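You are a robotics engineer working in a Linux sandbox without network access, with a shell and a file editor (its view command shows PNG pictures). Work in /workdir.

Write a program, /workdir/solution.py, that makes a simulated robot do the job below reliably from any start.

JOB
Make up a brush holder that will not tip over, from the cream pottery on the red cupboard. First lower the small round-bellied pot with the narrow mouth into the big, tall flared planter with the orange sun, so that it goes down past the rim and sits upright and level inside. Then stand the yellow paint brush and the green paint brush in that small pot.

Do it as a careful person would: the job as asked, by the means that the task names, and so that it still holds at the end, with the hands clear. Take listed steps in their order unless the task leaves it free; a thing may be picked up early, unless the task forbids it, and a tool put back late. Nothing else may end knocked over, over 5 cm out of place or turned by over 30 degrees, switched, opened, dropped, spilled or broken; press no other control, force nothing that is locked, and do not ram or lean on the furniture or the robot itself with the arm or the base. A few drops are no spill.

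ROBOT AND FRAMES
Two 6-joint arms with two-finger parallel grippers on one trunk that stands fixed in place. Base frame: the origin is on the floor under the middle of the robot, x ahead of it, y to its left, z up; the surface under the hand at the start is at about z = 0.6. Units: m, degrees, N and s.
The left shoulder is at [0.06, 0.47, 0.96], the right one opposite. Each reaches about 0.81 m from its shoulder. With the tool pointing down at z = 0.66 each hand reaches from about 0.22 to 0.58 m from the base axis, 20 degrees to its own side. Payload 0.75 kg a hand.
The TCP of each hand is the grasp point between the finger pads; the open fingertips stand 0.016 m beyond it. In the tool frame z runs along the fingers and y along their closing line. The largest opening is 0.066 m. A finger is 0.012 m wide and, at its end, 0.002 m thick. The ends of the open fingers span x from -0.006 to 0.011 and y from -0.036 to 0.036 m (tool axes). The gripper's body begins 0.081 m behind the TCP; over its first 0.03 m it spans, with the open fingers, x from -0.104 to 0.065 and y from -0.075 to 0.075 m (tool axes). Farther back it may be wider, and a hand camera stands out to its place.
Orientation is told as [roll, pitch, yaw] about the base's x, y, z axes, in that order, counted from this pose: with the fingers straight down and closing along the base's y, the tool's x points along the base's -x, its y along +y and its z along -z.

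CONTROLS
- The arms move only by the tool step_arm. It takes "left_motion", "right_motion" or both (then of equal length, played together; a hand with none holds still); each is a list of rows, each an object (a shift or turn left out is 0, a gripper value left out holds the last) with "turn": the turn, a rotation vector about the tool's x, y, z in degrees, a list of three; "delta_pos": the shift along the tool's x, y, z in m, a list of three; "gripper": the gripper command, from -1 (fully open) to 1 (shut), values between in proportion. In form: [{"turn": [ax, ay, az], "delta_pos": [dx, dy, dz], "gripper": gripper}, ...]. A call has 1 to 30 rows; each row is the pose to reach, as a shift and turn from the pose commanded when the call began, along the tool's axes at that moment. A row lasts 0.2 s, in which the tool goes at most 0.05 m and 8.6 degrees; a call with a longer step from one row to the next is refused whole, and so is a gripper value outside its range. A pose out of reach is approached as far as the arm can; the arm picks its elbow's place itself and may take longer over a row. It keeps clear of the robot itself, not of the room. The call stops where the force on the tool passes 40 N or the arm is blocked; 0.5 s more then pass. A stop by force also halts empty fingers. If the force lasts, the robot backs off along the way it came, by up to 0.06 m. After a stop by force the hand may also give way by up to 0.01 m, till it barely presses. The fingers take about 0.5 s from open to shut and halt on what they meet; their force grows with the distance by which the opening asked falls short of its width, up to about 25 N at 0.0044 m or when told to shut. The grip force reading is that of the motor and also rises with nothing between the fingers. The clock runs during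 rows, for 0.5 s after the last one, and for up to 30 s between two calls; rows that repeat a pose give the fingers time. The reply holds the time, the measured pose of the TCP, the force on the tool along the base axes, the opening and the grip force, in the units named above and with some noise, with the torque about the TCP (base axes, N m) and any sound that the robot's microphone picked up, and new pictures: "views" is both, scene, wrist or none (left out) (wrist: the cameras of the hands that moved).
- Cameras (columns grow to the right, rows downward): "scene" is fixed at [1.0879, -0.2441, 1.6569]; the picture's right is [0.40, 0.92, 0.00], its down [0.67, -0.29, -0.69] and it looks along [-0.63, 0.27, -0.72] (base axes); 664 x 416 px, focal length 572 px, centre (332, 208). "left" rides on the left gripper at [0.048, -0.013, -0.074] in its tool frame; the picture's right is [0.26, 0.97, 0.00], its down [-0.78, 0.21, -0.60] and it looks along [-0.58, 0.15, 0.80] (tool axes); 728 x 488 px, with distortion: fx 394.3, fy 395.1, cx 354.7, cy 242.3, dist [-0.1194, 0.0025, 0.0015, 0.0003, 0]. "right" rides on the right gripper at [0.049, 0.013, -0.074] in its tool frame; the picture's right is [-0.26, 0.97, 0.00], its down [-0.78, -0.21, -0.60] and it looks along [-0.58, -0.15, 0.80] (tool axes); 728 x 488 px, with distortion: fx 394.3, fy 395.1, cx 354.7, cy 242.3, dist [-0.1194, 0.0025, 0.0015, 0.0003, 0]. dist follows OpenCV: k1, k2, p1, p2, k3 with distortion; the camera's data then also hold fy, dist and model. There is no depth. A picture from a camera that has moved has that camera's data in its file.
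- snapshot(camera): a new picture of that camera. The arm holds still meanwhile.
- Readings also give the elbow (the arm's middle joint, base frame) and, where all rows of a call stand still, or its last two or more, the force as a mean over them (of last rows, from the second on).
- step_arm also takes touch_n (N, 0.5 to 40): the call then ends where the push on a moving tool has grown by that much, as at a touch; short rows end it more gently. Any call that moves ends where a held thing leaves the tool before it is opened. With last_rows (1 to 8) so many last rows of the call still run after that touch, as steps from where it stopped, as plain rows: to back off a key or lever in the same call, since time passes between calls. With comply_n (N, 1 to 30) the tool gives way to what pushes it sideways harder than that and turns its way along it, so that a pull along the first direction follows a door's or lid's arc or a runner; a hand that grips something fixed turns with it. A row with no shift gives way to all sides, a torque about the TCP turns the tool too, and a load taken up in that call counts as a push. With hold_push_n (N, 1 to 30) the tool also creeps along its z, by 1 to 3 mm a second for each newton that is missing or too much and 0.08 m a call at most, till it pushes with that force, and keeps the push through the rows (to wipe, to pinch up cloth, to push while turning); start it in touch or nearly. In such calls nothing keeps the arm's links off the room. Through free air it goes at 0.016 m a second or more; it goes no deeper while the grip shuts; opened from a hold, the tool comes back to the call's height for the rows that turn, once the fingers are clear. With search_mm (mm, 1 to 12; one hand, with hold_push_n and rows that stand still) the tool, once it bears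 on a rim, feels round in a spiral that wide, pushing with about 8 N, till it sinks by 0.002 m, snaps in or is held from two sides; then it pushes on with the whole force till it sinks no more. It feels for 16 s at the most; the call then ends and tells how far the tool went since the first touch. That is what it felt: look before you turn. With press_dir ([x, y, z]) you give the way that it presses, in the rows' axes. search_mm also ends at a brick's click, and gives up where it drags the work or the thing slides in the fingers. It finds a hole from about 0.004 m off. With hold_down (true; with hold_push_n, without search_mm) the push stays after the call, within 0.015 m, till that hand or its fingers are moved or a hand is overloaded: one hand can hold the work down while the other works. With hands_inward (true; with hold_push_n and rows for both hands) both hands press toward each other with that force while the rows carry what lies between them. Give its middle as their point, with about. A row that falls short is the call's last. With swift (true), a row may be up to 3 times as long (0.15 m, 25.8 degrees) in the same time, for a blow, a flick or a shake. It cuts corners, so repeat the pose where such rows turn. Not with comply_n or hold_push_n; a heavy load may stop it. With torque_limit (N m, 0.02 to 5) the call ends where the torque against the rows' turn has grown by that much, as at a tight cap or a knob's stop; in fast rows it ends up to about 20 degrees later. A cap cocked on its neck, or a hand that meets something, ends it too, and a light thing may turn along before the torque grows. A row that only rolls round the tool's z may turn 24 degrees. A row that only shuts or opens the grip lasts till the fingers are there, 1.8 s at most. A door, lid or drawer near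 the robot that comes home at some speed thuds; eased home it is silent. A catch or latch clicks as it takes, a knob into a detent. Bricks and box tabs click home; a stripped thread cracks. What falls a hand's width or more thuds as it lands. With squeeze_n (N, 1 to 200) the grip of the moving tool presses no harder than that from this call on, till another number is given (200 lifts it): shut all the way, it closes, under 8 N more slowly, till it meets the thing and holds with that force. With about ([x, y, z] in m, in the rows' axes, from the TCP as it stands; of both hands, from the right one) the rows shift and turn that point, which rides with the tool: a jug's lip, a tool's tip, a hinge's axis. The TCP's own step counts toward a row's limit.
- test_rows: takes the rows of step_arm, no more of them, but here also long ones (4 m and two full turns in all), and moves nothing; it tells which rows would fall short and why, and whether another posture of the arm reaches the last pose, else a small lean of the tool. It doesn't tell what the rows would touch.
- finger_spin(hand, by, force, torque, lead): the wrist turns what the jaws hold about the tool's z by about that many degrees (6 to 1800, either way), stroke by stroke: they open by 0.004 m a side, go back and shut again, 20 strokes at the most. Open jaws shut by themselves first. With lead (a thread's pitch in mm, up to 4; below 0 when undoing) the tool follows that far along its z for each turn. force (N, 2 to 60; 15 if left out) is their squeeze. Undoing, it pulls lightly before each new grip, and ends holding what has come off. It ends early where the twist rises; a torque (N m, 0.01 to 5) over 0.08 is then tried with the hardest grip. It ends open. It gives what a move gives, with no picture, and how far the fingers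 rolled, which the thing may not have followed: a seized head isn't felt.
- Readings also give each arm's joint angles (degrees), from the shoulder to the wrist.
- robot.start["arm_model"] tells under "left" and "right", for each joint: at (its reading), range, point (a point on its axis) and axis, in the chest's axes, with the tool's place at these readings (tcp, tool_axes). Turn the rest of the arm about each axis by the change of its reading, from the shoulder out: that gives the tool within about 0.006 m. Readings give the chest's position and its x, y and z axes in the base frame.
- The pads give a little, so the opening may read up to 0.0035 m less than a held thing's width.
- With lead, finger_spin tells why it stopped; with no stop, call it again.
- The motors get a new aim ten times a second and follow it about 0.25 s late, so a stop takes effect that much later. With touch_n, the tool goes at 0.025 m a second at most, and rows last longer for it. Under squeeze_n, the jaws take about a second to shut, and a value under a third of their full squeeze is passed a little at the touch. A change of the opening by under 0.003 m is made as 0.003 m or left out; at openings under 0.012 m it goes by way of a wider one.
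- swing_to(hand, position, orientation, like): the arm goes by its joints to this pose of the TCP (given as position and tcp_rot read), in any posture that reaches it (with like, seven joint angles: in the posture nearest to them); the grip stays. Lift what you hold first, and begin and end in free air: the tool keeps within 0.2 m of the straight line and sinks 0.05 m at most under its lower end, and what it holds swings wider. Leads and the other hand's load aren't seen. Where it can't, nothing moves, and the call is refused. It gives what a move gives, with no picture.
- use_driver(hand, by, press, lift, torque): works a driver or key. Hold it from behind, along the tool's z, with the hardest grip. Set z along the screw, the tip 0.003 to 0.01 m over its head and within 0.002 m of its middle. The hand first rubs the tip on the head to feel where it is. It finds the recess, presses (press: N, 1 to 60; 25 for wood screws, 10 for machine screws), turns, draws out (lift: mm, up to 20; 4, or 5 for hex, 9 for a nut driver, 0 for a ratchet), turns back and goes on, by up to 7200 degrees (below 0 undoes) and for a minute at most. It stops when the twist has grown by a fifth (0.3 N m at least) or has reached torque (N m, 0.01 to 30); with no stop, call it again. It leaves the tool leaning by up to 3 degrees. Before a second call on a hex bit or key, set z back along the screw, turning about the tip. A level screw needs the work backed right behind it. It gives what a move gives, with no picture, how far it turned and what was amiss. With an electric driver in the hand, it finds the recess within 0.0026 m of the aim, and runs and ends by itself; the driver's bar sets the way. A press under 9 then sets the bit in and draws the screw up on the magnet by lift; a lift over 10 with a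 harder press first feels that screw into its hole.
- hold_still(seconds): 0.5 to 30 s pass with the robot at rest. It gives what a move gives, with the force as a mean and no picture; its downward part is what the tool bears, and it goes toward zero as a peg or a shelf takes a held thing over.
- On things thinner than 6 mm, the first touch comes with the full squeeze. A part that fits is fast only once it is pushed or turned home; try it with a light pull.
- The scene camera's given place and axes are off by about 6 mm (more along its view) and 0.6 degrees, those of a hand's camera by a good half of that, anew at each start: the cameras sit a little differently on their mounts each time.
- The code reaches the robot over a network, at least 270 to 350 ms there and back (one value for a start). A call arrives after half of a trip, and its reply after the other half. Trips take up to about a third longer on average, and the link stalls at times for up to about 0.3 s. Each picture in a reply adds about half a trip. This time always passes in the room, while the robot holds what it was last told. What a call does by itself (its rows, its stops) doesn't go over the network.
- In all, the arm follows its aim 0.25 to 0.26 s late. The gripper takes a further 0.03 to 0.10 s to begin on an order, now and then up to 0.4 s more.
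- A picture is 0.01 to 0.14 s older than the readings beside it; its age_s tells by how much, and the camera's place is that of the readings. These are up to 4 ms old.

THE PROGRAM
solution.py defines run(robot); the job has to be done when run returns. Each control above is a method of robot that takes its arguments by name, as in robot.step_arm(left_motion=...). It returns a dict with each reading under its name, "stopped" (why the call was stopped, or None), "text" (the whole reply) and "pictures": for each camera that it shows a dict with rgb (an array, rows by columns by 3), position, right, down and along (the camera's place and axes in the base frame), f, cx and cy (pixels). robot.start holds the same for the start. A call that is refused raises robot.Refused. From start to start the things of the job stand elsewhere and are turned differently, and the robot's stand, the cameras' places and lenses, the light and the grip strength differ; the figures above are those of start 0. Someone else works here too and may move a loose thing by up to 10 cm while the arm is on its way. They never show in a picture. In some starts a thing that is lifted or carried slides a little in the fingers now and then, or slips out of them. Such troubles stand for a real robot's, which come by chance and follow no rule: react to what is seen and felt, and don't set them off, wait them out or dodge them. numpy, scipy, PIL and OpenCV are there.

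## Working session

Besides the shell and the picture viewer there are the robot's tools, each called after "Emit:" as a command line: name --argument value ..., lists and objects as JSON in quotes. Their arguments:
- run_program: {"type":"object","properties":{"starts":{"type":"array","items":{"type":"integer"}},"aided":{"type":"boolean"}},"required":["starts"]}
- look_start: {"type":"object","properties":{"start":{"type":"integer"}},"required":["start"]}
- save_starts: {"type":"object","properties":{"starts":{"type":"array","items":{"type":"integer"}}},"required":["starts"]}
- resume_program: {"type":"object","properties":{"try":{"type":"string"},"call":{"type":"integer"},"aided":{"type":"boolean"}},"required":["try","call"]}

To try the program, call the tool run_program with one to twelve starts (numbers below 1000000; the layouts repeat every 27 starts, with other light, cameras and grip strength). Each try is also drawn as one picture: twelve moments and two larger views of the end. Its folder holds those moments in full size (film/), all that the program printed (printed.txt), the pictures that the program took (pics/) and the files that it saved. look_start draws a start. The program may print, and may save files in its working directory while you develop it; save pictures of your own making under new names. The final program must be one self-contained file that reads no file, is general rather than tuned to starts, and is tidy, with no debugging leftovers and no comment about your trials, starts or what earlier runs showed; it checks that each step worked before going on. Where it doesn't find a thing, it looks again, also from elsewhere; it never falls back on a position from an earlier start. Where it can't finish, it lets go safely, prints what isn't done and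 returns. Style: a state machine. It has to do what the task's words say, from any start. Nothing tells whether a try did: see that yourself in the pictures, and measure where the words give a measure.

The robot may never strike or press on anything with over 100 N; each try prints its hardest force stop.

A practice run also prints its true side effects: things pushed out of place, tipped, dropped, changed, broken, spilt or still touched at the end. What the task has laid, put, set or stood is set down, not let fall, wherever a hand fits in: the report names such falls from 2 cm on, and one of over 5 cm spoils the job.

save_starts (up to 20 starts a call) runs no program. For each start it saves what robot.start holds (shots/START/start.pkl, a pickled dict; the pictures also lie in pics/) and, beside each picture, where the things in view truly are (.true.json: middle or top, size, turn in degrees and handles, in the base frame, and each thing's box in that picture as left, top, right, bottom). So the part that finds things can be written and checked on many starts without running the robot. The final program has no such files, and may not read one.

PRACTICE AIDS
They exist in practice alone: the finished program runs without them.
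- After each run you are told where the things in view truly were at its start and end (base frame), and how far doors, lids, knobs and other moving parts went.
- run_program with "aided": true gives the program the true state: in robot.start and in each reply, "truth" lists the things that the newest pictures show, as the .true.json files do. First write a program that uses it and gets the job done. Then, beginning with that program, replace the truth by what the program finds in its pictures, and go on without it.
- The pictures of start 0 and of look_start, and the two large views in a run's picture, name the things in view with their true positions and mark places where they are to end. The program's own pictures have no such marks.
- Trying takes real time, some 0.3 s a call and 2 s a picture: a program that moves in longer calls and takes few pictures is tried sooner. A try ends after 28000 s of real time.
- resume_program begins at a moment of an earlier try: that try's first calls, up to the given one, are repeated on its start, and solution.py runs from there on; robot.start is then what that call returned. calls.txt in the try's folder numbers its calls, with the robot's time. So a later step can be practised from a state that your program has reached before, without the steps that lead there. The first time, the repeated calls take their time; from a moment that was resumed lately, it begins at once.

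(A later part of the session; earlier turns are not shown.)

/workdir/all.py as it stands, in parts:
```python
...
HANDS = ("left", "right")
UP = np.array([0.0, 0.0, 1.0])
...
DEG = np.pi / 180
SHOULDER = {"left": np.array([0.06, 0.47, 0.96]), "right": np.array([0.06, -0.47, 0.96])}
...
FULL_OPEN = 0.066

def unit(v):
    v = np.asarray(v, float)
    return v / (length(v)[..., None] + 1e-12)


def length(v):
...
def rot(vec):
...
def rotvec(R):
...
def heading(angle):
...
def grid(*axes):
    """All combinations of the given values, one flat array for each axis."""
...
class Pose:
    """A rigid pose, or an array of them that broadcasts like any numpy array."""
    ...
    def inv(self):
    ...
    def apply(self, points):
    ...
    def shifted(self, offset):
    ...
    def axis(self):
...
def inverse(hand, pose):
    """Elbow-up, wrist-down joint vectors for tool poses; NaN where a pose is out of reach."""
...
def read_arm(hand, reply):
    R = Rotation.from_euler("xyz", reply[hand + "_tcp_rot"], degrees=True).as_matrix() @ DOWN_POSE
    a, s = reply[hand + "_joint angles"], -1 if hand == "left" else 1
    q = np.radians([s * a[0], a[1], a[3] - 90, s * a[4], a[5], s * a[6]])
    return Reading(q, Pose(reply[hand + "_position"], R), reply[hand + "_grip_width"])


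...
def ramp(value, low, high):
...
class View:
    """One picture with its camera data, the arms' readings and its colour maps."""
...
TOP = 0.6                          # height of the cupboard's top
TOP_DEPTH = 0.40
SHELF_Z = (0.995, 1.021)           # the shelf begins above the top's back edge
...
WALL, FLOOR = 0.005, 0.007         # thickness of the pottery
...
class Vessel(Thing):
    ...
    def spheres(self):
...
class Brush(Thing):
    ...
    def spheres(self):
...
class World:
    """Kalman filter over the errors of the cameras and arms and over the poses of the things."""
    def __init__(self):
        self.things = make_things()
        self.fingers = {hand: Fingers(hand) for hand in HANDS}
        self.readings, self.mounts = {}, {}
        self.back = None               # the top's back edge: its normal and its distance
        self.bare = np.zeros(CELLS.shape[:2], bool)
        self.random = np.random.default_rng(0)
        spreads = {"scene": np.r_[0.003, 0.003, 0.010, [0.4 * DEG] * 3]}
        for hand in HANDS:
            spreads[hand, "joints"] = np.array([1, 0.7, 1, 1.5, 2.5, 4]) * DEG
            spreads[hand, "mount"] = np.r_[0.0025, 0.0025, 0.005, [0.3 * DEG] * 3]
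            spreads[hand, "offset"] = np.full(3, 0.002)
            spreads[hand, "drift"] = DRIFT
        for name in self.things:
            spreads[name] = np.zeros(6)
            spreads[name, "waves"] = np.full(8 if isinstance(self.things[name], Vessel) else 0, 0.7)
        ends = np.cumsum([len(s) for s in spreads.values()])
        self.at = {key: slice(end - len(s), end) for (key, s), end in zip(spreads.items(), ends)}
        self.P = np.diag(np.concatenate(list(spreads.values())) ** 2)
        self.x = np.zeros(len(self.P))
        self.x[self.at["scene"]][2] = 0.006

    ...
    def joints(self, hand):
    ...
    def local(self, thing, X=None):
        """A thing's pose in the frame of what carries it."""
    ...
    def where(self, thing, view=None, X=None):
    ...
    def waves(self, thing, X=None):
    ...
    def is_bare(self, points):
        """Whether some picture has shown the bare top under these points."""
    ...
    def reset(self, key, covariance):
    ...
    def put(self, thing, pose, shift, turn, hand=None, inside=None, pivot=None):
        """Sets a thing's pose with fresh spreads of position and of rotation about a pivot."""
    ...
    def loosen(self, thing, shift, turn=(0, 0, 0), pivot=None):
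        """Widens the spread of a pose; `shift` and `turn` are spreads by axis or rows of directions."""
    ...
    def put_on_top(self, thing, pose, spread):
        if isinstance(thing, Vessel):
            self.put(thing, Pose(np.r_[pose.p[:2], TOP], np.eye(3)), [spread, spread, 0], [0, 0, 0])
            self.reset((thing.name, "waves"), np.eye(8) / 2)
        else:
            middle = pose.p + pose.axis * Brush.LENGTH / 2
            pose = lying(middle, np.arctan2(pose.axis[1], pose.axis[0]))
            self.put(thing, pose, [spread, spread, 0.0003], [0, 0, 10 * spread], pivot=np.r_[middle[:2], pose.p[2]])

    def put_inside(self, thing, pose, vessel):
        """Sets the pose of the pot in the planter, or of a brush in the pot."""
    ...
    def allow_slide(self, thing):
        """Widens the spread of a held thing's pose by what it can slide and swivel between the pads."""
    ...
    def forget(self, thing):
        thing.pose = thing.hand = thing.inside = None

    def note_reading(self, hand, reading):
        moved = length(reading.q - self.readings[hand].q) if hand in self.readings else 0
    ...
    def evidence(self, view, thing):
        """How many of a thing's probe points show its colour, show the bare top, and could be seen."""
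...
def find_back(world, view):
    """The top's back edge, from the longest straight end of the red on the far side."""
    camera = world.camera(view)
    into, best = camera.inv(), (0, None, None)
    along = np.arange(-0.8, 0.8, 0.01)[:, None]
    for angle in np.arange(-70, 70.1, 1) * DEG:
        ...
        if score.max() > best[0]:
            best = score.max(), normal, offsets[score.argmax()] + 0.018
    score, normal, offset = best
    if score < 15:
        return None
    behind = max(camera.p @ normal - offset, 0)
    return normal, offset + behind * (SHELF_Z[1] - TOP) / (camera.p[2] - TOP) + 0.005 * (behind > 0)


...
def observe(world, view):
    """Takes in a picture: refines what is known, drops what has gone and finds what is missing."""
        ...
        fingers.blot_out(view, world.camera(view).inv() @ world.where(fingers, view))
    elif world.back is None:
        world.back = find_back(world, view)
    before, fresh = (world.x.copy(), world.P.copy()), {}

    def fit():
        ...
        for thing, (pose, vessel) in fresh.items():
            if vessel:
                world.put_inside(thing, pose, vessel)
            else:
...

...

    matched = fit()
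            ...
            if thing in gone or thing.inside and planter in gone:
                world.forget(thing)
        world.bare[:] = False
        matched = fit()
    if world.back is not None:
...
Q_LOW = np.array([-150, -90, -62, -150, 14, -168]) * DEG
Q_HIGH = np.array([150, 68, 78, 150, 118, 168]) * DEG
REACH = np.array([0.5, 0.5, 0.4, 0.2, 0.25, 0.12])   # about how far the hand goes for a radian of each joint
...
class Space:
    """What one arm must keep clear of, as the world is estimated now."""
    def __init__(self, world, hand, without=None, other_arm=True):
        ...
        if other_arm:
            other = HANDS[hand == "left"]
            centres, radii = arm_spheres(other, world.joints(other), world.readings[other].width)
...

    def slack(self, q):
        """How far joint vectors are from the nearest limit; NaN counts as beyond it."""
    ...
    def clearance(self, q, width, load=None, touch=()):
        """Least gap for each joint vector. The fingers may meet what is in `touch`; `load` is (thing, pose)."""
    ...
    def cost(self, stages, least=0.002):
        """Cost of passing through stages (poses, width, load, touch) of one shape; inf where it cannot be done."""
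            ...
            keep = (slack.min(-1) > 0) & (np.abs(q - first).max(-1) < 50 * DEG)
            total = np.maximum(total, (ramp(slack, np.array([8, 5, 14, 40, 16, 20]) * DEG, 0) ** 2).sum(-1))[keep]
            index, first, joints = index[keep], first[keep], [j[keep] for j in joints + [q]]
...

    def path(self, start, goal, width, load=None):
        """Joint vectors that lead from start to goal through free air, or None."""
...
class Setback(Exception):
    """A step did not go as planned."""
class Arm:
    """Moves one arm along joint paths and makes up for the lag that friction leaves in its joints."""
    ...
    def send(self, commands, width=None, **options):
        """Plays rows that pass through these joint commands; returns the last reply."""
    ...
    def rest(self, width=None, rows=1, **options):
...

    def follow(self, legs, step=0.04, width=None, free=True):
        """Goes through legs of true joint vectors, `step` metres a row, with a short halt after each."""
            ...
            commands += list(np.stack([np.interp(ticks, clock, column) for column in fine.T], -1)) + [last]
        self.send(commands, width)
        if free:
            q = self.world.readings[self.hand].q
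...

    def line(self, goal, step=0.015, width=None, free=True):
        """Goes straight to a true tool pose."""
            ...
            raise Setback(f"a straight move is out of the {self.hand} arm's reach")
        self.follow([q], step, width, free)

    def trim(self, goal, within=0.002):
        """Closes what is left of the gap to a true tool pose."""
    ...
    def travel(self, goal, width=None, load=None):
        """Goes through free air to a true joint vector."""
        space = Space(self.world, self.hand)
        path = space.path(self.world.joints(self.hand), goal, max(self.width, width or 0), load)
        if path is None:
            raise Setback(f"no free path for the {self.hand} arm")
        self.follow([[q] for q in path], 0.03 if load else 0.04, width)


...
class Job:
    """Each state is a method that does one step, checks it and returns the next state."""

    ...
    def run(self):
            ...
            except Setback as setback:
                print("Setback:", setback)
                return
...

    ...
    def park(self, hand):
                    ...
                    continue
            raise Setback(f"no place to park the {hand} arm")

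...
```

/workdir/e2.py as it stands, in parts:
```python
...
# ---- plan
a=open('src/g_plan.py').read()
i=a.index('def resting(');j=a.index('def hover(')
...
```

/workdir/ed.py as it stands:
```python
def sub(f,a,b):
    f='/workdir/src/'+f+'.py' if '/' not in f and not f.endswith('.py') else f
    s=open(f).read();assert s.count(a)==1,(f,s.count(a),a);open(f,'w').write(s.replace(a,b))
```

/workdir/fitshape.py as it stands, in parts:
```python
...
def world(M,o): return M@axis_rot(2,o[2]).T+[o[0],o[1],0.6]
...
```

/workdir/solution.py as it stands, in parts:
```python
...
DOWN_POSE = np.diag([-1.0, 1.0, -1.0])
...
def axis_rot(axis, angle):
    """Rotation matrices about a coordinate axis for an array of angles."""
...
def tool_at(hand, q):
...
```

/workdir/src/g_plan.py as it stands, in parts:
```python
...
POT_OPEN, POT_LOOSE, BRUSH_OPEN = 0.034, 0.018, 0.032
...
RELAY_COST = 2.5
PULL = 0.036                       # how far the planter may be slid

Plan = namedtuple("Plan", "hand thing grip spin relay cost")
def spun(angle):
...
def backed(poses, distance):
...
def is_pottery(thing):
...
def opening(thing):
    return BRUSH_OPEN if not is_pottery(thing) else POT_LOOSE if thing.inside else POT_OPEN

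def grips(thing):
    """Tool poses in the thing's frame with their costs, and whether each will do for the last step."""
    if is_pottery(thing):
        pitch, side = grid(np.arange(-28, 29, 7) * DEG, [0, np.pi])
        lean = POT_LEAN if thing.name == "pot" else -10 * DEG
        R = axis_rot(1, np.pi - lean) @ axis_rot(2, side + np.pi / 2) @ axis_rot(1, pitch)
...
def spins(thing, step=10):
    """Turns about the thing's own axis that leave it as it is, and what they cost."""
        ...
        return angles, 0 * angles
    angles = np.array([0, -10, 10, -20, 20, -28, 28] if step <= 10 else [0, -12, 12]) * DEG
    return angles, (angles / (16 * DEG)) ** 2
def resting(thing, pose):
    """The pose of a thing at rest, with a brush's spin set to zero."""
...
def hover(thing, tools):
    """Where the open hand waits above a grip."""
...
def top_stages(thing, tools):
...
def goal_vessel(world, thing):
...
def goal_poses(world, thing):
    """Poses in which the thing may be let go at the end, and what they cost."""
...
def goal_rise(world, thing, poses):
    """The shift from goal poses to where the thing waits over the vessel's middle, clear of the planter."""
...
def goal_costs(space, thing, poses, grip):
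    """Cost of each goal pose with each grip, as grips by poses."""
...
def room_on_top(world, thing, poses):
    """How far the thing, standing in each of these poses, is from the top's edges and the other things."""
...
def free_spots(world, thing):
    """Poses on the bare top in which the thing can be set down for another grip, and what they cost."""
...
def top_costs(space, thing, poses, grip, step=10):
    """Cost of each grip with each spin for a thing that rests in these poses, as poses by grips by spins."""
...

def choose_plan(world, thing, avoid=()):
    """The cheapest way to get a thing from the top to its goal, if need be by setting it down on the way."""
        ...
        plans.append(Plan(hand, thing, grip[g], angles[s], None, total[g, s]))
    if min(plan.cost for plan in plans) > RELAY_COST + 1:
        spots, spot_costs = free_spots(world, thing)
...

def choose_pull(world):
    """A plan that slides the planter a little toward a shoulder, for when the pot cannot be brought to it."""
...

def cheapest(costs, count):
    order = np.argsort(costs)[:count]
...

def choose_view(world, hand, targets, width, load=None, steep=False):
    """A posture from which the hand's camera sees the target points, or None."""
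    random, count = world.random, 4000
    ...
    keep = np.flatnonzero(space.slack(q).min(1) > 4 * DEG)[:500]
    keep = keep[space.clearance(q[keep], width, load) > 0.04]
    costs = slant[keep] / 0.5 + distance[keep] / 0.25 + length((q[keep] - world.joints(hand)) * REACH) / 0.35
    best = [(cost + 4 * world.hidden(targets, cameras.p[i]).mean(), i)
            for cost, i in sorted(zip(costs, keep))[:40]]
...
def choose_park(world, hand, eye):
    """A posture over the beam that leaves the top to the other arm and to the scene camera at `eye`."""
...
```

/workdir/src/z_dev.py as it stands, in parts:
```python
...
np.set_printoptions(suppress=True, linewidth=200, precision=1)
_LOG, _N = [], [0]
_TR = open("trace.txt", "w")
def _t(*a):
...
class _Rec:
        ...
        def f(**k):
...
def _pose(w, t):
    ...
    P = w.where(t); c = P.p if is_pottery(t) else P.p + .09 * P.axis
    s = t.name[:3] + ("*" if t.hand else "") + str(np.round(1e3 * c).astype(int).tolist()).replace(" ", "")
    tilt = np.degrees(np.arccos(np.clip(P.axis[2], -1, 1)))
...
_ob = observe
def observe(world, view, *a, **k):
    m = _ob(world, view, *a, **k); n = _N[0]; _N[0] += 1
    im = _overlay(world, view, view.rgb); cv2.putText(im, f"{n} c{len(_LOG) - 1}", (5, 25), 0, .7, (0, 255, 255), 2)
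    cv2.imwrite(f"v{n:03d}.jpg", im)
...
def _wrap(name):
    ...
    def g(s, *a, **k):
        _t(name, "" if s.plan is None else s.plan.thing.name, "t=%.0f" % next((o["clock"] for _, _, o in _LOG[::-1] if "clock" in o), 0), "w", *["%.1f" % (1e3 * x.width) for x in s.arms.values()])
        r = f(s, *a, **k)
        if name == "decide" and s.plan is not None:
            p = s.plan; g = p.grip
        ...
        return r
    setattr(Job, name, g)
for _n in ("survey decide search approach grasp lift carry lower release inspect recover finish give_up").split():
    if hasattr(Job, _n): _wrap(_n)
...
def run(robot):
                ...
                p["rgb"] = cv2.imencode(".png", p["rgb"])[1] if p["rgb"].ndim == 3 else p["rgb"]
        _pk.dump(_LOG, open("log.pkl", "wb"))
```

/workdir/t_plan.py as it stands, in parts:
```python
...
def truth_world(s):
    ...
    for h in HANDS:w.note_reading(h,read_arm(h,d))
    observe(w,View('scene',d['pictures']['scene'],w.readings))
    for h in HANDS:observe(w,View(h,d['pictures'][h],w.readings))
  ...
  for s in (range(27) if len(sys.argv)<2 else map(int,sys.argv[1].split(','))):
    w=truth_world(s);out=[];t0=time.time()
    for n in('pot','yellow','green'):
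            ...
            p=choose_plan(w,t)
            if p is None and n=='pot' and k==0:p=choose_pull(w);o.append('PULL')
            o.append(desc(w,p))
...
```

View /workdir/shots/14/pics/000_scene.png

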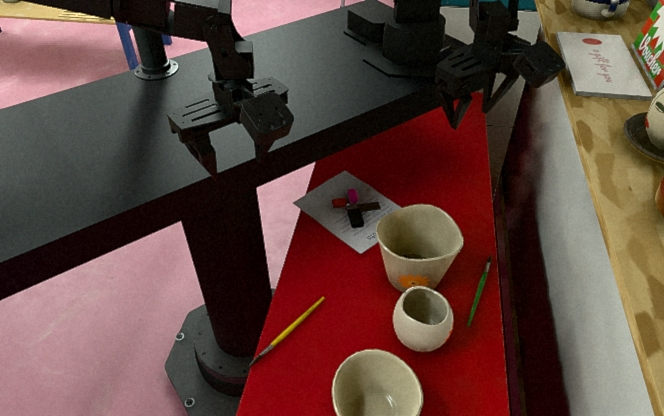

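```bash
cd /workdir && cat > e3.py <<'E'
from ed import sub
sub('f_space','np.array([150, 68, 78, 150, 118, 168])','np.array([150, 69, 78, 150, 118, 168])')
sub('f_space','np.array([8, 5, 14, 40, 16, 20])','np.array([8, 6, 14, 40, 16, 20])')
a=open('src/g_plan.py').read()
a=a.replace('[0, -10, 10, -20, 20, -28, 28]','[0, -10, 10, -19, 19, -27, 27, -34, 34]')
a=a.replace('''PULL = 0.036                       # how far the planter may be slid
''','''SLIDES = (0.022, 0.036)            # how far the planter may be slid to make room
''')
i=a.index('def choose_plan(');j=a.index('    if min(plan.cost for plan in plans) > RELAY_COST + 1:')
a=a[:i]+'''def pick_costs(world, thing, hand, avoid=()):
    """Cost of taking the thing where it is, as grips by spins. `avoid` lists (hand, tool pose) that failed."""
    grip, grip_costs, _ = grips(thing)
    here = resting(thing, world.where(thing))
    costs = top_costs(Space(world, hand, other_arm=False), thing, here[None], grip)[0] + grip_costs[:, None]
    tools = here @ spun(spins(thing)[0])[None] @ grip[:, None]
    for tried in (pose for tried_hand, pose in avoid if tried_hand == hand):
        costs += 2 * ramp(length(tools.p - tried.p) / 0.04 + length(tools.R - tried.R).sum(-1) / 1.5, 1, 0)
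    return costs


def finish_costs(world, thing, hand):
    """Cost of bringing the thing to its goal with each grip."""
    grip, _, final = grips(thing)
    goals, extra = goal_poses(world, thing)
    costs = np.full(len(final), np.inf)
    costs[final] = (goal_costs(Space(world, hand, thing, other_arm=False), thing, goals, grip[final]) + extra).min(1)
    return costs


def choose_plan(world, thing, avoid=()):
    """The cheapest way to get a thing to its goal, if need be by setting it down on the way."""
    (grip, grip_costs, _), angles = grips(thing), spins(thing)[0]
    picks = {hand: pick_costs(world, thing, hand, avoid) for hand in HANDS}
    finish = {hand: finish_costs(world, thing, hand) for hand in HANDS}
    plans = []
    for hand in HANDS:
        total = picks[hand] + finish[hand][:, None]
        g, s = np.unravel_index(total.argmin(), total.shape)
        plans.append(Plan(hand, thing, grip[g], angles[s], None, total[g, s]))
'''+a[j:]
i=a.index('def choose_pull(');j=a.index('def cheapest(')
a=a[:i]+'''def hardship(world, things):
    """How hard it is to pick up the things and to bring the first to its goal, with the best hand for each."""
    costs = [min(pick_costs(world, thing, hand).min() for hand in HANDS) for thing in things]
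    costs.append(min((finish_costs(world, things[0], hand) + grips(things[0])[1]).min() for hand in HANDS))
    return np.minimum(costs, 15).sum()


def choose_slide(world, things, moved):
    """A plan that slides the planter a little, if that makes it much easier to deal with the things."""
    planter = world.things["planter"]
    (grip, grip_costs, _), angles, here = grips(planter), spins(planter)[0], world.where(planter)
    ways, distances = grid(np.arange(0, 360, 30) * DEG, SLIDES)
    shifts = distances[:, None] * heading(ways)
    spots = here.shifted(shifts)
    leading = spots.p[:, None] + planter.radii[0] * heading(ways[:, None] + np.linspace(-1, 1, 9))
    extra = 40 * distances + 3 * (1 - world.is_bare(leading).mean(1))
    extra[(room_on_top(world, planter, spots) < 0) | (length(shifts + moved) > SLIDES[-1] + 0.002)] = np.inf
    offsets = angles - ways[:, None]
    extra = (extra[:, None] + 8 * np.sin(offsets) ** 2 + (np.cos(offsets) < 0))[:, None] + grip_costs[:, None]
    load = [t for t in world.things.values() if t is planter or t.inside]
    best = Plan(None, planter, None, None, None, hardship(world, things) - 1)
    starts = {hand: top_costs(Space(world, hand, other_arm=False), planter, here[None], grip)[0] for hand in HANDS}
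    for i in np.flatnonzero(np.isfinite(extra).any((1, 2))):
        poses = [t.pose for t in load]
        for thing in load:
            thing.pose = thing.pose.shifted(shifts[i])
        after = hardship(world, things)
        for hand in HANDS:
            there = top_costs(Space(world, hand, other_arm=False), planter, spots[i][None], grip)[0]
            costs = after + extra[i] + (starts[hand] + there) / 2
            g, s = np.unravel_index(costs.argmin(), costs.shape)
            if costs[g, s] < best.cost:
                best = Plan(hand, planter, grip[g], angles[s], spots[i], costs[g, s])
        for thing, pose in zip(load, poses):
            thing.pose = pose
    return best if best.hand else None


'''+a[j:]
a=a.replace('''    return BRUSH_OPEN if not is_pottery(thing) else POT_LOOSE if thing.inside else POT_OPEN''','''    if is_pottery(thing):
        return POT_LOOSE if thing.inside else POT_OPEN
    return BRUSH_OPEN''')
a=a.replace('''def choose_view(world, hand, targets, width, load=None, steep=False):
    """A posture from which the hand's camera sees the target points, or None."""''','''def choose_view(world, hand, targets, steep=False, avoid=()):
    """A posture from which the hand's camera sees the target points, not from the places in `avoid`, or None."""''')
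a=a.replace('space.clearance(q[keep], width, load) > 0.04','space.clearance(q[keep], FULL_OPEN) > 0.04')
a=a.replace('''    best = [(cost + 4 * world.hidden''','''    for eye in avoid:
        costs += 3 * ramp(length(cameras.p[keep] - eye), 0.12, 0.03)
    best = [(cost + 4 * world.hidden''')
open('src/g_plan.py','w').write(a)

# back edge follows the camera's estimate
sub('e_find','''    """The top's back edge, from the longest straight end of the red on the far side."""''','''    """Two sight lines to the longest straight end of the red on the far side, in the camera's frame."""''')
sub('e_find','''            best = score.max(), normal, offsets[score.argmax()] + 0.018
    score, normal, offset = best
    if score < 15:
        return None
    behind = max(camera.p @ normal - offset, 0)
    return normal, offset + behind * (SHELF_Z[1] - TOP) / (camera.p[2] - TOP) + 0.005 * (behind > 0)
''','''            best = score.max(), into.apply(line[score.argmax(), [55, 105]] + 0.018 * normal)
    return best[1] if best[0] >= 15 else None


def back_edge(camera, sights):
    """Normal and distance of the top's back edge; a camera behind it sees the red end at the shelf."""
    rays = sights @ camera.R.T
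    a, b = camera.p + rays * (TOP - camera.p[2]) / rays[:, 2:]
    normal = unit(np.cross(b - a, UP))
    behind = max((camera.p - a) @ normal, 0)
    return normal, a @ normal + behind * (SHELF_Z[1] - TOP) / (camera.p[2] - TOP) + 0.005 * (behind > 0)
''')
sub('e_find','into, best = camera.inv(), (0, None, None)','into, best = camera.inv(), (0, None)')
sub('e_find','''    elif world.back is None:
        world.back = find_back(world, view)
''','''    if world.back_seen is None and (view.camera == "scene" or world.searching):
        sights = find_back(world, view)
        world.back_seen = None if sights is None else (view, sights)
    if world.back_seen:
        world.back = back_edge(world.camera(world.back_seen[0]), world.back_seen[1])
''')
sub('e_find',' and (view.camera == "scene" or world.searching):',':')
sub('d_world','''        self.back = None               # the top's back edge: its normal and its distance
''','''        self.back = None               # the top's back edge: its normal and its distance
        self.back_seen = None          # the picture that showed it, and two sight lines to it
''')
sub('e_find','''            if vessel:
                world.put_inside''','''            world.forget(thing)
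            if vessel:
                world.put_inside''')
sub('d_world','''        thing.pose = thing.hand = thing.inside = None
''','''        thing.pose = thing.hand = thing.inside = None
        self.reset((thing.name, "waves"), np.eye(len(self.waves(thing))) / 2)
''')
sub('d_world','''            self.put(thing, Pose(np.r_[pose.p[:2], TOP], np.eye(3)), [spread, spread, 0], [0, 0, 0])
            self.reset((thing.name, "waves"), np.eye(8) / 2)
''','''            self.forget(thing)
            self.put(thing, Pose(np.r_[pose.p[:2], TOP], np.eye(3)), [spread, spread, 0], [0, 0, 0])
''')
E
python3 e3.py && cat > src/i_job.py <<'E'


# ---------------------------------------------------------------- the job as a state machine

MAX_SETBACKS, MAX_PLANS = 14, 14
HELD_WIDTH = (0.001, 0.011)        # openings at which the fingers hold a wall or a handle
HARD_PLAN = 8                      # a plan that costs more is a reason to make room
TASKS = {"pot": "the small pot does not sit level in the planter",
         "yellow": "the yellow brush does not stand in the pot",
         "green": "the green brush does not stand in the pot"}


def other_hand(hand):
    return HANDS[hand == "left"]


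def tilt(pose):
    return np.arccos(np.clip(pose.axis[2], -1, 1))


class Job:
    """Each state is a method that does one step, checks it and returns the next state."""

    def __init__(self, robot):
        self.robot, self.world = robot, World()
        for hand in HANDS:
            self.world.note_reading(hand, read_arm(hand, robot.start))
        self.arms = {hand: Arm(robot, self.world, hand) for hand in HANDS}
        self.pot, self.planter = self.world.things["pot"], self.world.things["planter"]
        self.order = [self.world.things[name] for name in TASKS]
        self.eye = np.array(robot.start["pictures"]["scene"]["position"])
        self.parked, self.moving = set(), HANDS[0]
        self.looks = dict.fromkeys(HANDS, 0)                    # pictures that tied each hand to the room
        self.plans = dict.fromkeys(self.order, 0)
        self.failed = {thing: [] for thing in self.world.things.values()}
        self.slid = np.zeros(3)                                 # how far the planter has been slid
        self.setbacks = self.seatings = self.carries = 0
        self.plan = self.goal = self.wanted = None

    def run(self):
        state = self.survey
        while state:
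            try:
                state = state()
            except Setback as setback:
                print("Setback:", setback)
                self.setbacks += 1
                state = self.recover if self.setbacks < MAX_SETBACKS else self.give_up

    # what is known

    def is_done(self, thing):
        if thing.inside is None:
            return False
        pose = self.world.where(thing)
        return thing is not self.pot or tilt(pose) < 6 * DEG and pose.p[2] < TOP + FLOOR + 0.006

    def to_do(self):
        """The things still to be dealt with. A pot that will not get more level is left as it is."""
        settled = self.pot.inside and (self.seatings > 2 or any(t.inside is self.pot for t in self.order))
        left = [t for t in self.order if not self.is_done(t) and not (t is self.pot and settled)]
        if self.pot in left and self.plans[self.pot] >= MAX_PLANS:
            return []
        return [t for t in left if self.plans[t] < MAX_PLANS]

    def missing(self):
        return self.world.back is None or not all(t.known for t in (self.planter, self.pot, self.wanted))

    def held(self):
        return next((t for t in self.order if t.hand), None)

    def grips_something(self, hand):
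        return HELD_WIDTH[0] < self.arms[hand].width < HELD_WIDTH[1]

    def grip_pose(self):
        thing = self.plan.thing
        return resting(thing, self.world.where(thing)) @ spun(self.plan.spin) @ self.plan.grip

    def goal_origin(self):
        """What `self.goal` is counted from: a goal in a vessel moves with the estimate of that vessel."""
        if self.plan.relay is not None:
            return np.zeros(3)
        vessel = goal_vessel(self.world, self.plan.thing)
        if not vessel.known:
            raise Setback(f"the {vessel.name} is no longer where it was")
        return self.world.where(vessel).p

    def goal_tool(self, share=0.0):
        """The tool pose that has the held thing at its goal, or this share of the way up from it."""
        thing, goal = self.plan.thing, self.goal.shifted(self.goal_origin())
        rise = goal_rise(self.world, thing, goal) if self.plan.relay is None else 0.03 * UP
        return goal.shifted(share * rise) @ self.world.local(thing).inv()

    # looking and going places

    def take_in(self, pictures):
        """Feeds pictures to the estimate; returns the last one and how each thing matched in it."""
        for camera in ("scene",) + HANDS:
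            if camera in pictures:
                view = View(camera, pictures[camera], self.world.readings)
                matched = observe(self.world, view)
                if camera != "scene" and sum(m[0] for m in matched.values()) > 60:
                    self.looks[camera] += 1
        return view, matched

    def look(self, hand, scene=True):
        if self.held():
            self.world.allow_slide(self.held())
        pictures = self.arms[hand].rest(views="both" if scene else "wrist")["pictures"]
        if self.held() and not self.grips_something(self.held().hand):
            raise Setback(f"the {self.held().name} is no longer in the hand")
        return self.take_in({name: p for name, p in pictures.items() if name in ("scene", hand)})

    def park(self, hand):
        if hand in self.parked:
            return
        self.moving = hand
        for q in choose_park(self.world, hand, self.eye):
            if self.arms[hand].travel(q):
                return self.parked.add(hand)
        raise Setback(f"no place to park the {hand} arm")

    def travel(self, hand, q, width=None):
        """Gets the other arm out of the way and goes to a true joint vector; tells whether there was a path."""
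        self.park(other_hand(hand))
        self.parked.discard(hand)
        self.moving, thing = hand, self.held()
        return self.arms[hand].travel(q, width, thing and (thing, self.world.local(thing)))

    def face(self, hand, targets, steep=False, avoid=()):
        """Points a hand's camera at the targets; tells whether that could be done."""
        self.park(other_hand(hand))
        q = choose_view(self.world, hand, targets, steep, avoid)
        return q is not None and self.travel(hand, q, FULL_OPEN)

    def back_off(self, hand):
        """Leaves whatever the hand is close to, by the straight way that has most room."""
        arm, space = self.arms[hand], Space(self.world, hand)
        ways = unit([UP, UP - arm.tool.axis, -arm.tool.axis])
        q = inverse(hand, arm.tool.shifted(ways[:, None] * np.linspace(0.01, 0.06, 6)[:, None]))
        room = np.minimum(space.clearance(np.nan_to_num(q), arm.width), 0.03).mean(1)
        room[space.slack(q)[:, -1].min(1) < -2 * DEG] = -1
        if room.max() > -1 and space.clearance(self.world.joints(hand), arm.width) < 0.04:
            arm.line(arm.tool.shifted(0.06 * ways[room.argmax()]))

    def press_down(self, hand, target):
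        """Sinks onto a tool pose in which the fingertips or the load meet what is under them."""
        arm = self.arms[hand]
        arm.line(target.shifted(0.01 * UP), 0.012)
        arm.trim(target.shifted(0.01 * UP))
        arm.line(target.shifted(-0.003 * UP), 0.006, free=False)

    # states

    def survey(self):
        self.take_in(self.robot.start["pictures"])
        for hand in HANDS:
            self.park(hand)
        self.take_in(self.robot.snapshot(camera="scene")["pictures"])
        return self.decide

    def decide(self):
        to_do = self.to_do()
        if not to_do:
            return self.finish
        thing = self.wanted = self.pot if self.pot in to_do else min(to_do, key=lambda t: self.plans[t] // 7)
        self.plans[thing] += 1
        if self.missing():
            return self.search
        self.plan = choose_plan(self.world, thing, self.failed[thing])
        hand = self.plan.hand if self.plan else min(HANDS, key=lambda h: length(SHOULDER[h] - self.world.where(thing).p))
        if self.looks[hand] < 2 or self.plan is None and self.plans[thing] % 2:
            self.looks[hand] += 1
            if self.face(hand, self.world.where(thing).apply(thing.spheres()[0][::5])):
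                self.look(hand)
            return self.decide
        if self.plan is None or self.plan.cost > HARD_PLAN:
            others = [t for t in to_do if t is not thing and t.known]
            self.plan = choose_slide(self.world, [thing] + others, self.slid) or self.plan
        if self.plan is None:
            print(f"No way is seen to get the {thing.name} to its place")
            self.plans[thing] += 4
            return self.decide
        return self.approach

    def search(self):
        """Looks for what is missing: with the arms out of the way, into the planter, then all along the top."""
        for hand in HANDS:
            self.park(hand)
        for hand in HANDS:
            if self.missing():
                self.look(hand)
        stops = []
        if self.planter.known:
            stops.append(self.world.where(self.planter).apply(self.planter.rings[-1, ::8]))
        if self.world.back is not None:
            normal, offset = self.world.back
            middle = (offset - TOP_DEPTH / 2) * normal + TOP * UP
            along = np.cross(UP, normal)
            for side in middle @ along + np.array([0, 0.2, -0.2, 0.4, -0.4]) - 0.45 * normal[1]:
                stops += [middle + side * along + depth * normal + 0.06 * heading(np.arange(3) * 2.1)
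                          for depth in (0.09, -0.09)]
        for targets in stops:
            if not self.missing():
                return self.decide
            for hand in sorted(HANDS, key=lambda h: length(SHOULDER[h] - targets.mean(0))):
                if self.face(hand, targets):
                    self.look(hand)
                    break
        if self.missing():
            print(f"What is needed for the {self.wanted.name} was not found")
            self.plans[self.wanted] += MAX_PLANS // 2
        return self.decide

    def approach(self):
        hand, thing = self.plan.hand, self.plan.thing
        planned, start = self.grip_pose(), self.world.where(thing).p
        if not self.travel(hand, inverse(hand, hover(thing, planned)), opening(thing)):
            self.failed[thing].append((hand, planned))
            return self.decide
        self.world.loosen(thing, [0.002, 0.002, 0])
        view, _ = self.look(hand)
        if thing.on_top and thing.known and self.world.evidence(view, thing)[0] < 0.1:
            self.world.forget(thing)
        if not thing.known or length(self.grip_pose().p - planned.p) > 0.015:
            return self.decide
        if not np.isfinite(Space(self.world, hand).cost(top_stages(thing, self.grip_pose()[None]), -0.002)[0]):
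            return self.decide
        if thing is self.planter:
            self.plan = self.plan._replace(relay=self.plan.relay.shifted(self.world.where(thing).p - start))
        self.arms[hand].trim(hover(thing, self.grip_pose()), 0.004)
        return self.grasp

    def grasp(self):
        hand, thing = self.plan.hand, self.plan.thing
        arm, target = self.arms[hand], self.grip_pose()
        self.failed[thing].append((hand, target))
        if is_pottery(thing):
            arm.line(target, 0.012)
            arm.trim(target)
        else:
            dip = abs(target.R[2, 1]) * (arm.width - 0.008) / 2       # the lower fingertip meets the top first
            self.press_down(hand, target.shifted(dip * UP))
        self.look(hand, scene=False)
        if not thing.known or length(self.grip_pose().p - arm.tool.p) > 0.014:
            raise Setback(f"the {thing.name} is not between the fingers")
        if not is_pottery(thing) and dip > 0.001:
            arm.line(target.shifted(-0.003 * UP), 0.002, width=0.012, free=False)
        arm.rest(0, rows=2)
        if not self.grips_something(hand):
            raise Setback(f"the fingers missed the {thing.name}")
        if thing is self.planter:
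            return self.slide
        miss = (arm.tool.inv() @ self.grip_pose()).p * [1, 0, 1]
        held = (spun(self.plan.spin if is_pottery(thing) else 0) @ self.plan.grip).inv().shifted(miss)
        turn = np.array([7, 1, 4] if is_pottery(thing) else [1, 4, 1]) * DEG
        self.world.put(thing, held, [0.001] * 3, turn, hand, pivot=np.zeros(3))
        self.carries = 0
        return self.lift

    def slide(self):
        """Draws the planter along the top, with the gripped side eased up so that it trails and cannot trip."""
        arm, start = self.arms[self.plan.hand], self.world.where(self.planter).p
        tool, shift = arm.tool, (self.plan.relay.p - start) * [1, 1, 0]
        ease = 0.003 * UP if (tool.p - start) @ shift > 0 else 0
        self.slid += shift
        arm.line(tool.shifted(shift + ease), 0.004, free=False)
        arm.line(tool.shifted(shift), 0.004, free=False)
        moved = (arm.tool.p - tool.p) * [1, 1, 0]
        self.slid += moved - shift
        arm.rest(POT_OPEN, rows=2)
        self.world.put_on_top(self.planter, self.world.where(self.planter).shifted(moved), 0.004)
        for thing in self.order:
            if thing.inside:
                self.world.put_inside(thing, self.world.where(thing).shifted(moved), thing.inside)
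        arm.line(hover(self.planter, arm.tool))
        self.failed[self.planter].pop()
        return self.inspect

    def lift(self):
        thing, hand = self.held(), self.held().hand
        arm, low = self.arms[hand], self.world.where(thing).p
        rise = 0.04
        if self.planter.known and length((low - self.world.where(self.planter).p)[:2]) < self.planter.radius:
            rise = max(TOP + FLOOR + 0.125 - low[2], 0.01)
        arm.line(arm.tool.shifted(rise * UP), 0.012)
        view, _ = self.look(hand)
        colour, bare, _ = self.world.evidence(view, thing)
        if bare > 0.3 and bare > colour:
            raise Setback(f"the {thing.name} is not seen in the hand")
        return self.carry

    def choose_goal(self):
        """Picks the end pose that suits the grip as it now is; failing that, a place on the top."""
        thing, hand = self.held(), self.held().hand
        space, grip = Space(self.world, hand), self.world.local(thing).inv()[None]

        def best(poses, costs):
            costs = costs + 0.5 * length((inverse(hand, poses @ grip) - self.world.joints(hand)) * REACH)
            order = cheapest(np.nan_to_num(costs.ravel(), nan=np.inf, posinf=np.inf), 1)
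            return poses[np.unravel_index(order[0], costs.shape)] if len(order) else None

        def best_on_top(spots, costs):
            return best(spots[:, None] @ spun(spins(thing)[0]), top_costs(space, thing, spots, grip)[:, 0] + costs[:, None])

        goal, relay = None, self.plan.relay
        if self.carries <= 3 and relay is None and goal_vessel(self.world, thing).known:
            poses, costs = goal_poses(self.world, thing)
            goal = best(poses, costs + goal_costs(space, thing, poses, grip)[0])
        elif self.carries <= 3 and relay is not None and room_on_top(self.world, thing, relay[None])[0] > 0:
            goal = best_on_top(relay[None], np.zeros(1))
        if goal is None:
            spots, costs = free_spots(self.world, thing)
            goal = best_on_top(spots, costs + 0.5 * self.world.random.random(len(costs)))
            if goal is None:
                raise Setback(f"no place is seen for the {thing.name}")
            self.plan = self.plan._replace(relay=resting(thing, goal))
        self.goal = goal.shifted(-self.goal_origin())

    def carry(self):
        thing, hand = self.held(), self.held().hand
        self.carries += 1
        if self.carries > 7:
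            raise Setback(f"the {thing.name} cannot be brought anywhere")
        self.choose_goal()
        planned = self.goal_tool(1)
        if not self.travel(hand, inverse(hand, planned)):
            return self.carry
        self.look(hand)
        if self.plan.relay is None and not goal_vessel(self.world, thing).known:
            return self.carry
        above = self.goal_tool(1)
        if length(above.p - planned.p) > 0.02 or length(rotvec(above.R @ planned.R.T)) > 6 * DEG:
            return self.carry
        self.arms[hand].trim(above, 0.003)
        return self.lower

    def lower(self):
        thing, hand = self.held(), self.held().hand
        arm = self.arms[hand]
        if self.plan.relay is None:
            halfway = self.goal_tool(0.5 if is_pottery(thing) else 0.7)
            arm.line(halfway)
            arm.trim(halfway, 0.003)
            self.look(hand)
        bears_on_it = is_pottery(thing) or self.plan.relay is not None
        if bears_on_it:
            self.press_down(hand, self.goal_tool())
        else:
            arm.line(self.goal_tool(), 0.01, free=False)
        for _ in range(2):
            self.look(hand, scene=not bears_on_it)
            off = self.world.where(thing).p - self.goal.p - self.goal_origin()
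            if off[2] < (0.004 if bears_on_it else 0.008) and length(off[:2]) < 0.015:
                return self.release
            if off[2] > 0.015 or length(off[:2]) >= 0.015:
                break
            arm.line(self.goal_tool().shifted(-0.004 * UP), 0.005, free=False)
        if off[2] < 0.008 and length(off[:2]) < 0.015:
            return self.release
        raise Setback(f"the {thing.name} does not go down to its place")

    def release(self):
        thing, hand = self.held(), self.held().hand
        arm, pose = self.arms[hand], self.world.where(thing)
        if self.plan.relay is not None:
            self.world.put_on_top(thing, pose, 0.004)
            arm.rest(POT_OPEN if is_pottery(thing) else POT_LOOSE, rows=2)
            arm.line(hover(thing, arm.tool))
            self.failed[thing].pop()
            self.look(hand)
            return self.decide
        if is_pottery(thing):
            upright = Pose(pose.p * [1, 1, 0] + (TOP + FLOOR) * UP, rot(np.cross(pose.axis, UP)) @ pose.R)
            self.world.put_inside(thing, upright, self.planter)
            self.seatings += 1
            arm.rest(POT_LOOSE, rows=2)
            arm.line(backed(arm.tool, 0.03))
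            arm.line(arm.tool.shifted(0.04 * UP))
        else:
            self.world.put_inside(thing, pose, self.pot)
            arm.rest(BRUSH_OPEN, rows=2)
            arm.line(backed(arm.tool, 0.06))
        return self.inspect

    def inspect(self):
        """Looks into the planter from above and finds anew what is in it."""
        contents, eyes = [t for t in self.order if t.inside], []
        centre = self.world.where(self.planter).p
        targets = centre + 0.11 * UP + 0.06 * heading(np.arange(4) * np.pi / 2)
        for hand in (self.moving, self.moving, other_hand(self.moving)):
            if not self.face(hand, targets, True, eyes):
                continue
            for thing in contents:
                if thing is not self.pot:
                    self.world.forget(thing)
            view, matched = self.look(hand)
            eyes.append(self.world.camera(view).p)
            fits, count = matched.get("pot", (0, 0))
            if self.pot.inside and fits < 0.55 * count:
                self.world.forget(self.pot)
                observe(self.world, view)
            if all(self.is_done(thing) for thing in contents):
                break
        return self.decide

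    def recover(self):
        """Goes on with what is still in the hand; else lets go, backs off and looks afresh."""
        hand, thing = self.moving, self.held()
        arm = self.arms[hand]
        arm.resync()
        if thing and self.grips_something(hand) and self.carries <= 7:
            self.carries += 1
            return self.lift
        if thing:
            self.let_go()
        elif arm.width < POT_LOOSE:
            arm.rest(POT_LOOSE, rows=2)
        self.back_off(hand)
        self.look(hand)
        return self.decide

    def let_go(self):
        """Lowers what is held straight down until it bears on something, and opens the hand."""
        thing = self.held()
        arm = self.arms[thing.hand]
        lowest = self.world.where(thing).apply(thing.spheres()[0])[:, 2].min() - 0.01
        self.world.forget(thing)
        if self.grips_something(arm.hand):
            try:
                arm.line(arm.tool.shifted((TOP - lowest) * UP), 0.008, free=False, touch_n=10)
            except Setback:
                arm.resync()
        arm.rest(POT_OPEN, rows=2)

    def finish(self):
        for hand in HANDS:
            self.park(hand)
        self.take_in(self.robot.snapshot(camera="scene")["pictures"])
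        return self.decide if self.to_do() else self.report

    def give_up(self):
        try:
            if self.held():
                self.let_go()
            self.arms[self.moving].rest(max(self.arms[self.moving].width, POT_LOOSE))
            self.back_off(self.moving)
            for hand in HANDS:
                self.park(hand)
        except Setback as setback:
            print("Setback:", setback)
        return self.report

    def report(self):
        undone = [TASKS[thing.name] for thing in self.order if not self.is_done(thing)]
        print("Not done: " + "; ".join(undone) if undone else "Done: the pot sits in the planter and both brushes stand in it")


def run(robot):
    Job(robot).run()
E
python3 - <<'E'
import sys;sys.path.insert(0,'/workdir')
from ed import sub
sub('h_arm','def follow(self, legs, step=0.04, width=None, free=True):','def follow(self, legs, step=0.04, width=None, free=True, **options):')
sub('h_arm','        self.send(commands, width)\n','        self.send(commands, width, **options)\n')
sub('h_arm','def line(self, goal, step=0.015, width=None, free=True):','def line(self, goal, step=0.015, width=None, free=True, **options):')
sub('h_arm','self.follow([q], step, width, free)','self.follow([q], step, width, free, **options)')
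sub('h_arm','''true joint vector."""
        space''','''true joint vector; tells whether there was a path."""
        space''')
sub('h_arm','''        if path is None:
            raise Setback(f"no free path for the {self.hand} arm")
        self.follow([[q] for q in path], 0.03 if load else 0.04, width)
''','''        if path is not None:
            self.follow([[q] for q in path], 0.03 if load else 0.04, width)
        return path is not None

    def resync(self):
        pass
''')
sub('f_space','''            other = HANDS[hand == "left"]''','''            other = other_hand(hand)''')
sub('i_job','''def other_hand(hand):
    return HANDS[hand == "left"]


''','')
sub('a_kin','''def unit(v):''','''def other_hand(hand):
    return HANDS[hand == "left"]


def unit(v):''')
sub('z_dev','''    m = _ob(world, view, *a, **k); n = _N[0]; _N[0] += 1
''','''    _STATES.append(dict(call=len(_LOG) - 1, camera=view.camera, x=world.x.copy(), P=world.P.astype("f8"), readings={h: (r.q, r.pose.p, r.pose.R, r.width) for h, r in world.readings.items()}, mounts={h: (m.p, m.R) for h, m in world.mounts.items()}, back=world.back, bare=world.bare.copy(),
        things={n: (t.pose.p, t.pose.R, t.hand, t.inside and t.inside.name) for n, t in world.things.items() if t.known}))
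    m = _ob(world, view, *a, **k); n = _N[0]; _N[0] += 1
''')
sub('z_dev','_LOG, _N = [], [0]','_LOG, _N, _STATES = [], [0], []')
sub('z_dev','''        _pk.dump(_LOG, open("log.pkl", "wb"))''','''        _pk.dump(_LOG, open("log.pkl", "wb")); _pk.dump(_STATES, open("states.pkl", "wb"))''')
sub('z_dev','("*" if t.hand else "")','("*" if t.hand else "@" if t.inside else "")')
sub('z_dev','"survey decide search approach grasp lift','"survey decide search approach grasp slide lift')
sub('z_dev','''        r = f(s, *a, **k)
        if name == "decide" and s.plan is not None:''','''        try: r = f(s, *a, **k)
        except Setback as e: _t("SETBACK", e); raise
        if name == "decide" and r == s.approach:''')
sub('z_dev','''    setattr(Job, name, g)''','''    setattr(Job, name, g)''')
sub('z_dev','''_t(name, "" if s.plan is None else s.plan.thing.name, "t=%.0f"''','''_t(name, "" if s.wanted is None else s.wanted.name, "t=%.0f"''')
sub('/workdir/t_plan.py','''if p is None and n=='pot' and k==0:p=choose_pull(w);o.append('PULL')''','''if p is None or p.cost>HARD_PLAN:
                p2=choose_slide(w,[t]+[w.things[m] for m in('yellow','green') if m!=n and not w.things[m].inside],moved)
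                if p2:
                    p=p2;d=p.relay.p-w.where(p.thing).p;moved=moved+d;o.append('SLIDE%s a%.0f'%(np.round(1e3*d[:2]),(np.degrees(p.spin-np.arctan2(d[1],d[0]))+180)%360-180))
                    for x in w.things.values():
                        if x.inside:x.pose=x.pose.shifted(d)''')
sub('/workdir/t_plan.py','out=[];t0','out=[];moved=np.zeros(3);t0')
E
export OMP_NUM_THREADS=1 OPENBLAS_NUM_THREADS=1; python3 t_plan.py 4,8,12,14,20
```

```text
4 P: l g0 2.9 (2.9) | Y: r s140 p25 r0 1.5 (0.9 l12 a-84) | G: l s79 p-5 r10f 6.6 -> r s140 p25 r0 1.6 (0.8 l12 a-56) 1s
8 P: r g0 7.1 -> l g21 4.6 (3.8) | Y: r s140 p25 r10 1.6 (0.5 l22 a80) | G: r s140 p5 r27 9.1 -> l s140 p15 r0 1.0 (0.7 l22 a-113) 6s
12 P: l g14 3.3 (2.9) | Y: r s140 p25 r10 2.0 (0.3 l12 a-84) | G: SLIDE[-18. -31.] a0 l g7 4.7 -> l s79 p-25 r-10 6.9 -> l s140 p15 r-19 2.8 (0.4 l12 a-117) 8s
14 P: l g0 2.9 (2.9) | Y: r s141 p35 r0 2.2 (1.3 l22 a75) | G: SLIDE[-18. -31.] a0 l g7 3.9 -> l s140 p5 r0 4.9 (2.1 l22 a116) 8s
20 P: SLIDE[-19.  11.] a0 l g0 7.1 -> r g0 6.6 -> l g21 4.1 (3.4) | Y: r s140 p25 r-10 1.8 (0.0 l22 a-108) | G: r s104 p-15 r0 3.8 -> r s140 p25 r0 0.9 (0.5 l30 a103) 4s
```

```bash
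cd /workdir && cat src/[a-y]_*.py > solution.py && cat >> solution.py <<'E'

def run(robot):
    np.set_printoptions(suppress=True,precision=1,linewidth=200)
    J=Job(robot);J.survey();a=J.arms['right'];h='right'
    R=axis_rot(2,-.3)@DOWN_POSE
    A=Pose([.40,-.47,.70],R);qA=inverse(h,A)
    J.travel(h,qA,0.0)
    def rows(q0,q1,n): return list(np.linspace(q0,q1,n+1)[1:])+[q1]
    qU=inverse(h,A.shifted(.05*UP));qD=inverse(h,A.shifted(-.15*UP))
    def ref(tag):
        a.send(rows(a.command,qU,8)+rows(qU,qA,4));r=J.world.readings[h];print(tag,1e3*(r.pose.p-A.p),np.degrees(rotvec(r.pose.R@A.R.T)))
    ref('ref');ref('ref')
    for opt in (dict(touch_n=15),{}):
        try:a.send(rows(qA,qD,20),**opt)
        except Setback as e:print(e)
        p=J.world.readings[h].pose.p;r=a.rest(rows=2);print(1e3*p,1e3*(J.world.readings[h].pose.p-p),r['right_contact_force'])
        ref('after stop')
        rr=Rotation.from_matrix(tool_at(h,qU).R@DOWN_POSE).as_euler('xyz',degrees=True)
        try:
            r=robot.swing_to(hand=h,position=tool_at(h,qU).p.tolist(),orientation=rr.tolist());a.command=qU;J.world.note_reading(h,read_arm(h,r));print('swing',1e3*(J.world.readings[h].pose.p-tool_at(h,qU).p),r['clock'],r['stopped'])
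        except robot.Refused as e:print('refused',e)
        ref('after swing')
    qF=qA.copy();qF[0]=-.5;qF[1]=60*DEG;qF[2]=-35*DEG;qF[4]=50*DEG;qG=qF.copy();qG[1]=74*DEG;qG[2]=-50*DEG
    qF[0]=qG[0]=-.8
    try:
        r=a.send(rows(qA,qU,3)+rows(qU,qF,14)+rows(qF,qG,8));print('beyond',np.degrees(J.world.readings[h].q),np.degrees(qG),r['text'][-300:])
        a.send(rows(qG,qF,8))
    except Setback as e:print(e,np.degrees(J.world.readings[h].q));a.send(rows(a.command,qF,8))
    a.send(rows(qF,qU,14));ref('after beyond')
E
```

```text
(no output)
```

Emit:
run_program --starts '[0]'

```text
start 0: the program ran to its end; ended at 66 s after 20 calls; force stops 0; side effects: none; picture: runs/007_start0/film.png
truly, at the start (base frame, m): sun pinch pot middle [0.449, 0.085, 0.641], turned -53.0 degrees; sun planter top [0.351, 0.182, 0.607], turned -136.0 degrees; paint brush middle [0.277, -0.013, 0.604], turned -36.0 degrees; paint brush middle [0.54, 0.215, 0.604], turned -57.0 degrees; envelope pack middle [0.499, 0.389, 1.024], turned -45.0 degrees; striped mug middle [0.403, 0.53, 1.051], turned -45.0 degrees; voucher stand middle [0.554, 0.451, 1.105], turned -45.0 degrees; saucer middle [0.654, 0.287, 1.03], turned -53.0 degrees; cream bud vase middle [0.654, 0.287, 1.078], turned -53.0 degrees; glazed vase middle [0.29, 0.643, 1.086], turned 88.0 degrees; sun planter middle [0.351, 0.182, 0.657], turned -136.0 degrees; candle holder middle [0.736, 0.205, 1.039], turned -45.0 degrees; candle middle [0.736, 0.205, 1.135], turned -45.0 degrees; key bunch middle [0.183, 0.234, 0.61], turned -25.0 degrees; sun bowl middle [0.555, -0.019, 0.636], turned -65.0 degrees; rota sheet middle [0.174, 0.227, 0.601], its own corners [[0.06, 0.292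, 0.601], [0.08, 0.134, 0.6], [0.289, 0.161, 0.605], [0.267, 0.32, 0.6]], 100% lying open
truly, at the end (base frame, m): sun pinch pot middle [0.449, 0.085, 0.641], turned -53.0 degrees; sun planter top [0.351, 0.182, 0.607], turned -136.0 degrees; paint brush middle [0.277, -0.013, 0.604], turned -36.0 degrees; paint brush middle [0.54, 0.215, 0.604], turned -57.0 degrees; striped mug middle [0.403, 0.53, 1.051], turned -45.0 degrees; envelope pack middle [0.499, 0.389, 1.024], turned -45.0 degrees; glazed vase middle [0.29, 0.643, 1.086], turned 88.0 degrees; voucher stand middle [0.554, 0.451, 1.105], turned -45.0 degrees; glazed pinch pot middle [0.205, 0.728, 1.051], turned -126.0 degrees; doodled cup middle [0.623, -0.169, 0.635], turned -53.0 degrees; cream bud vase middle [0.654, 0.287, 1.078], turned -53.0 degrees; saucer middle [0.654, 0.287, 1.03], turned -53.0 degrees
truly, parts that move: red cupboard right door turns from 0 (shut) to 110 (open) degrees: 0 at the start, 0 to 0 on the way, 0 at the end
ref [-2.6  7.2  1.6] [ 1.3  0.2 -0.2]
ref [-3.2  7.1  1.5] [ 1.3  0.3 -0.1]
[ 397.7 -460.8  551.1] [ 0.4  0.1 -0.1] [-6.3, -1.0, 10.9]
after stop [-3.2  7.4  0. ] [ 1.3  0.3 -0.1]
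swing [ -4.9   1.9 -12.2] 32.0 None
after swing [-6.6 -0.2 -2.4] [ 0.1  0.9 -0. ]
[ 393.7 -470.1  550.4] [ 0.5  0.  -0.1] [-6.7, -0.1, 10.4]
after stop [-6.2  0.  -1. ] [ 0.1  0.9 -0. ]
swing [ -4.4  -0.2 -12.7] 46.5 None
after swing [-6.4 -0.1 -2.2] [ 0.1  0.9 -0. ]
beyond [-45.8  70.4 -44.6   0.   50.1  17. ] [-45.8  74.  -50.    0.   50.   17.2] of reach, approached as far as the arm can: row 26 (row 26: joint 2 at its end (1 is at the shoulder); short by 0.01 m and 0.0 degrees)
right joints allow a turn about the tool's z of: [150.0, -190.0]
chest position: [-0.0, 0.0, 0.9601]
chest axes: [[1.0, 0.0, 0.0], [0.0, 1.0, 0.0], [0.0, 0.0, 1.0]]
after beyond [-6.7  2.8 16.9] [ 0.   0.4 -0.2]
```

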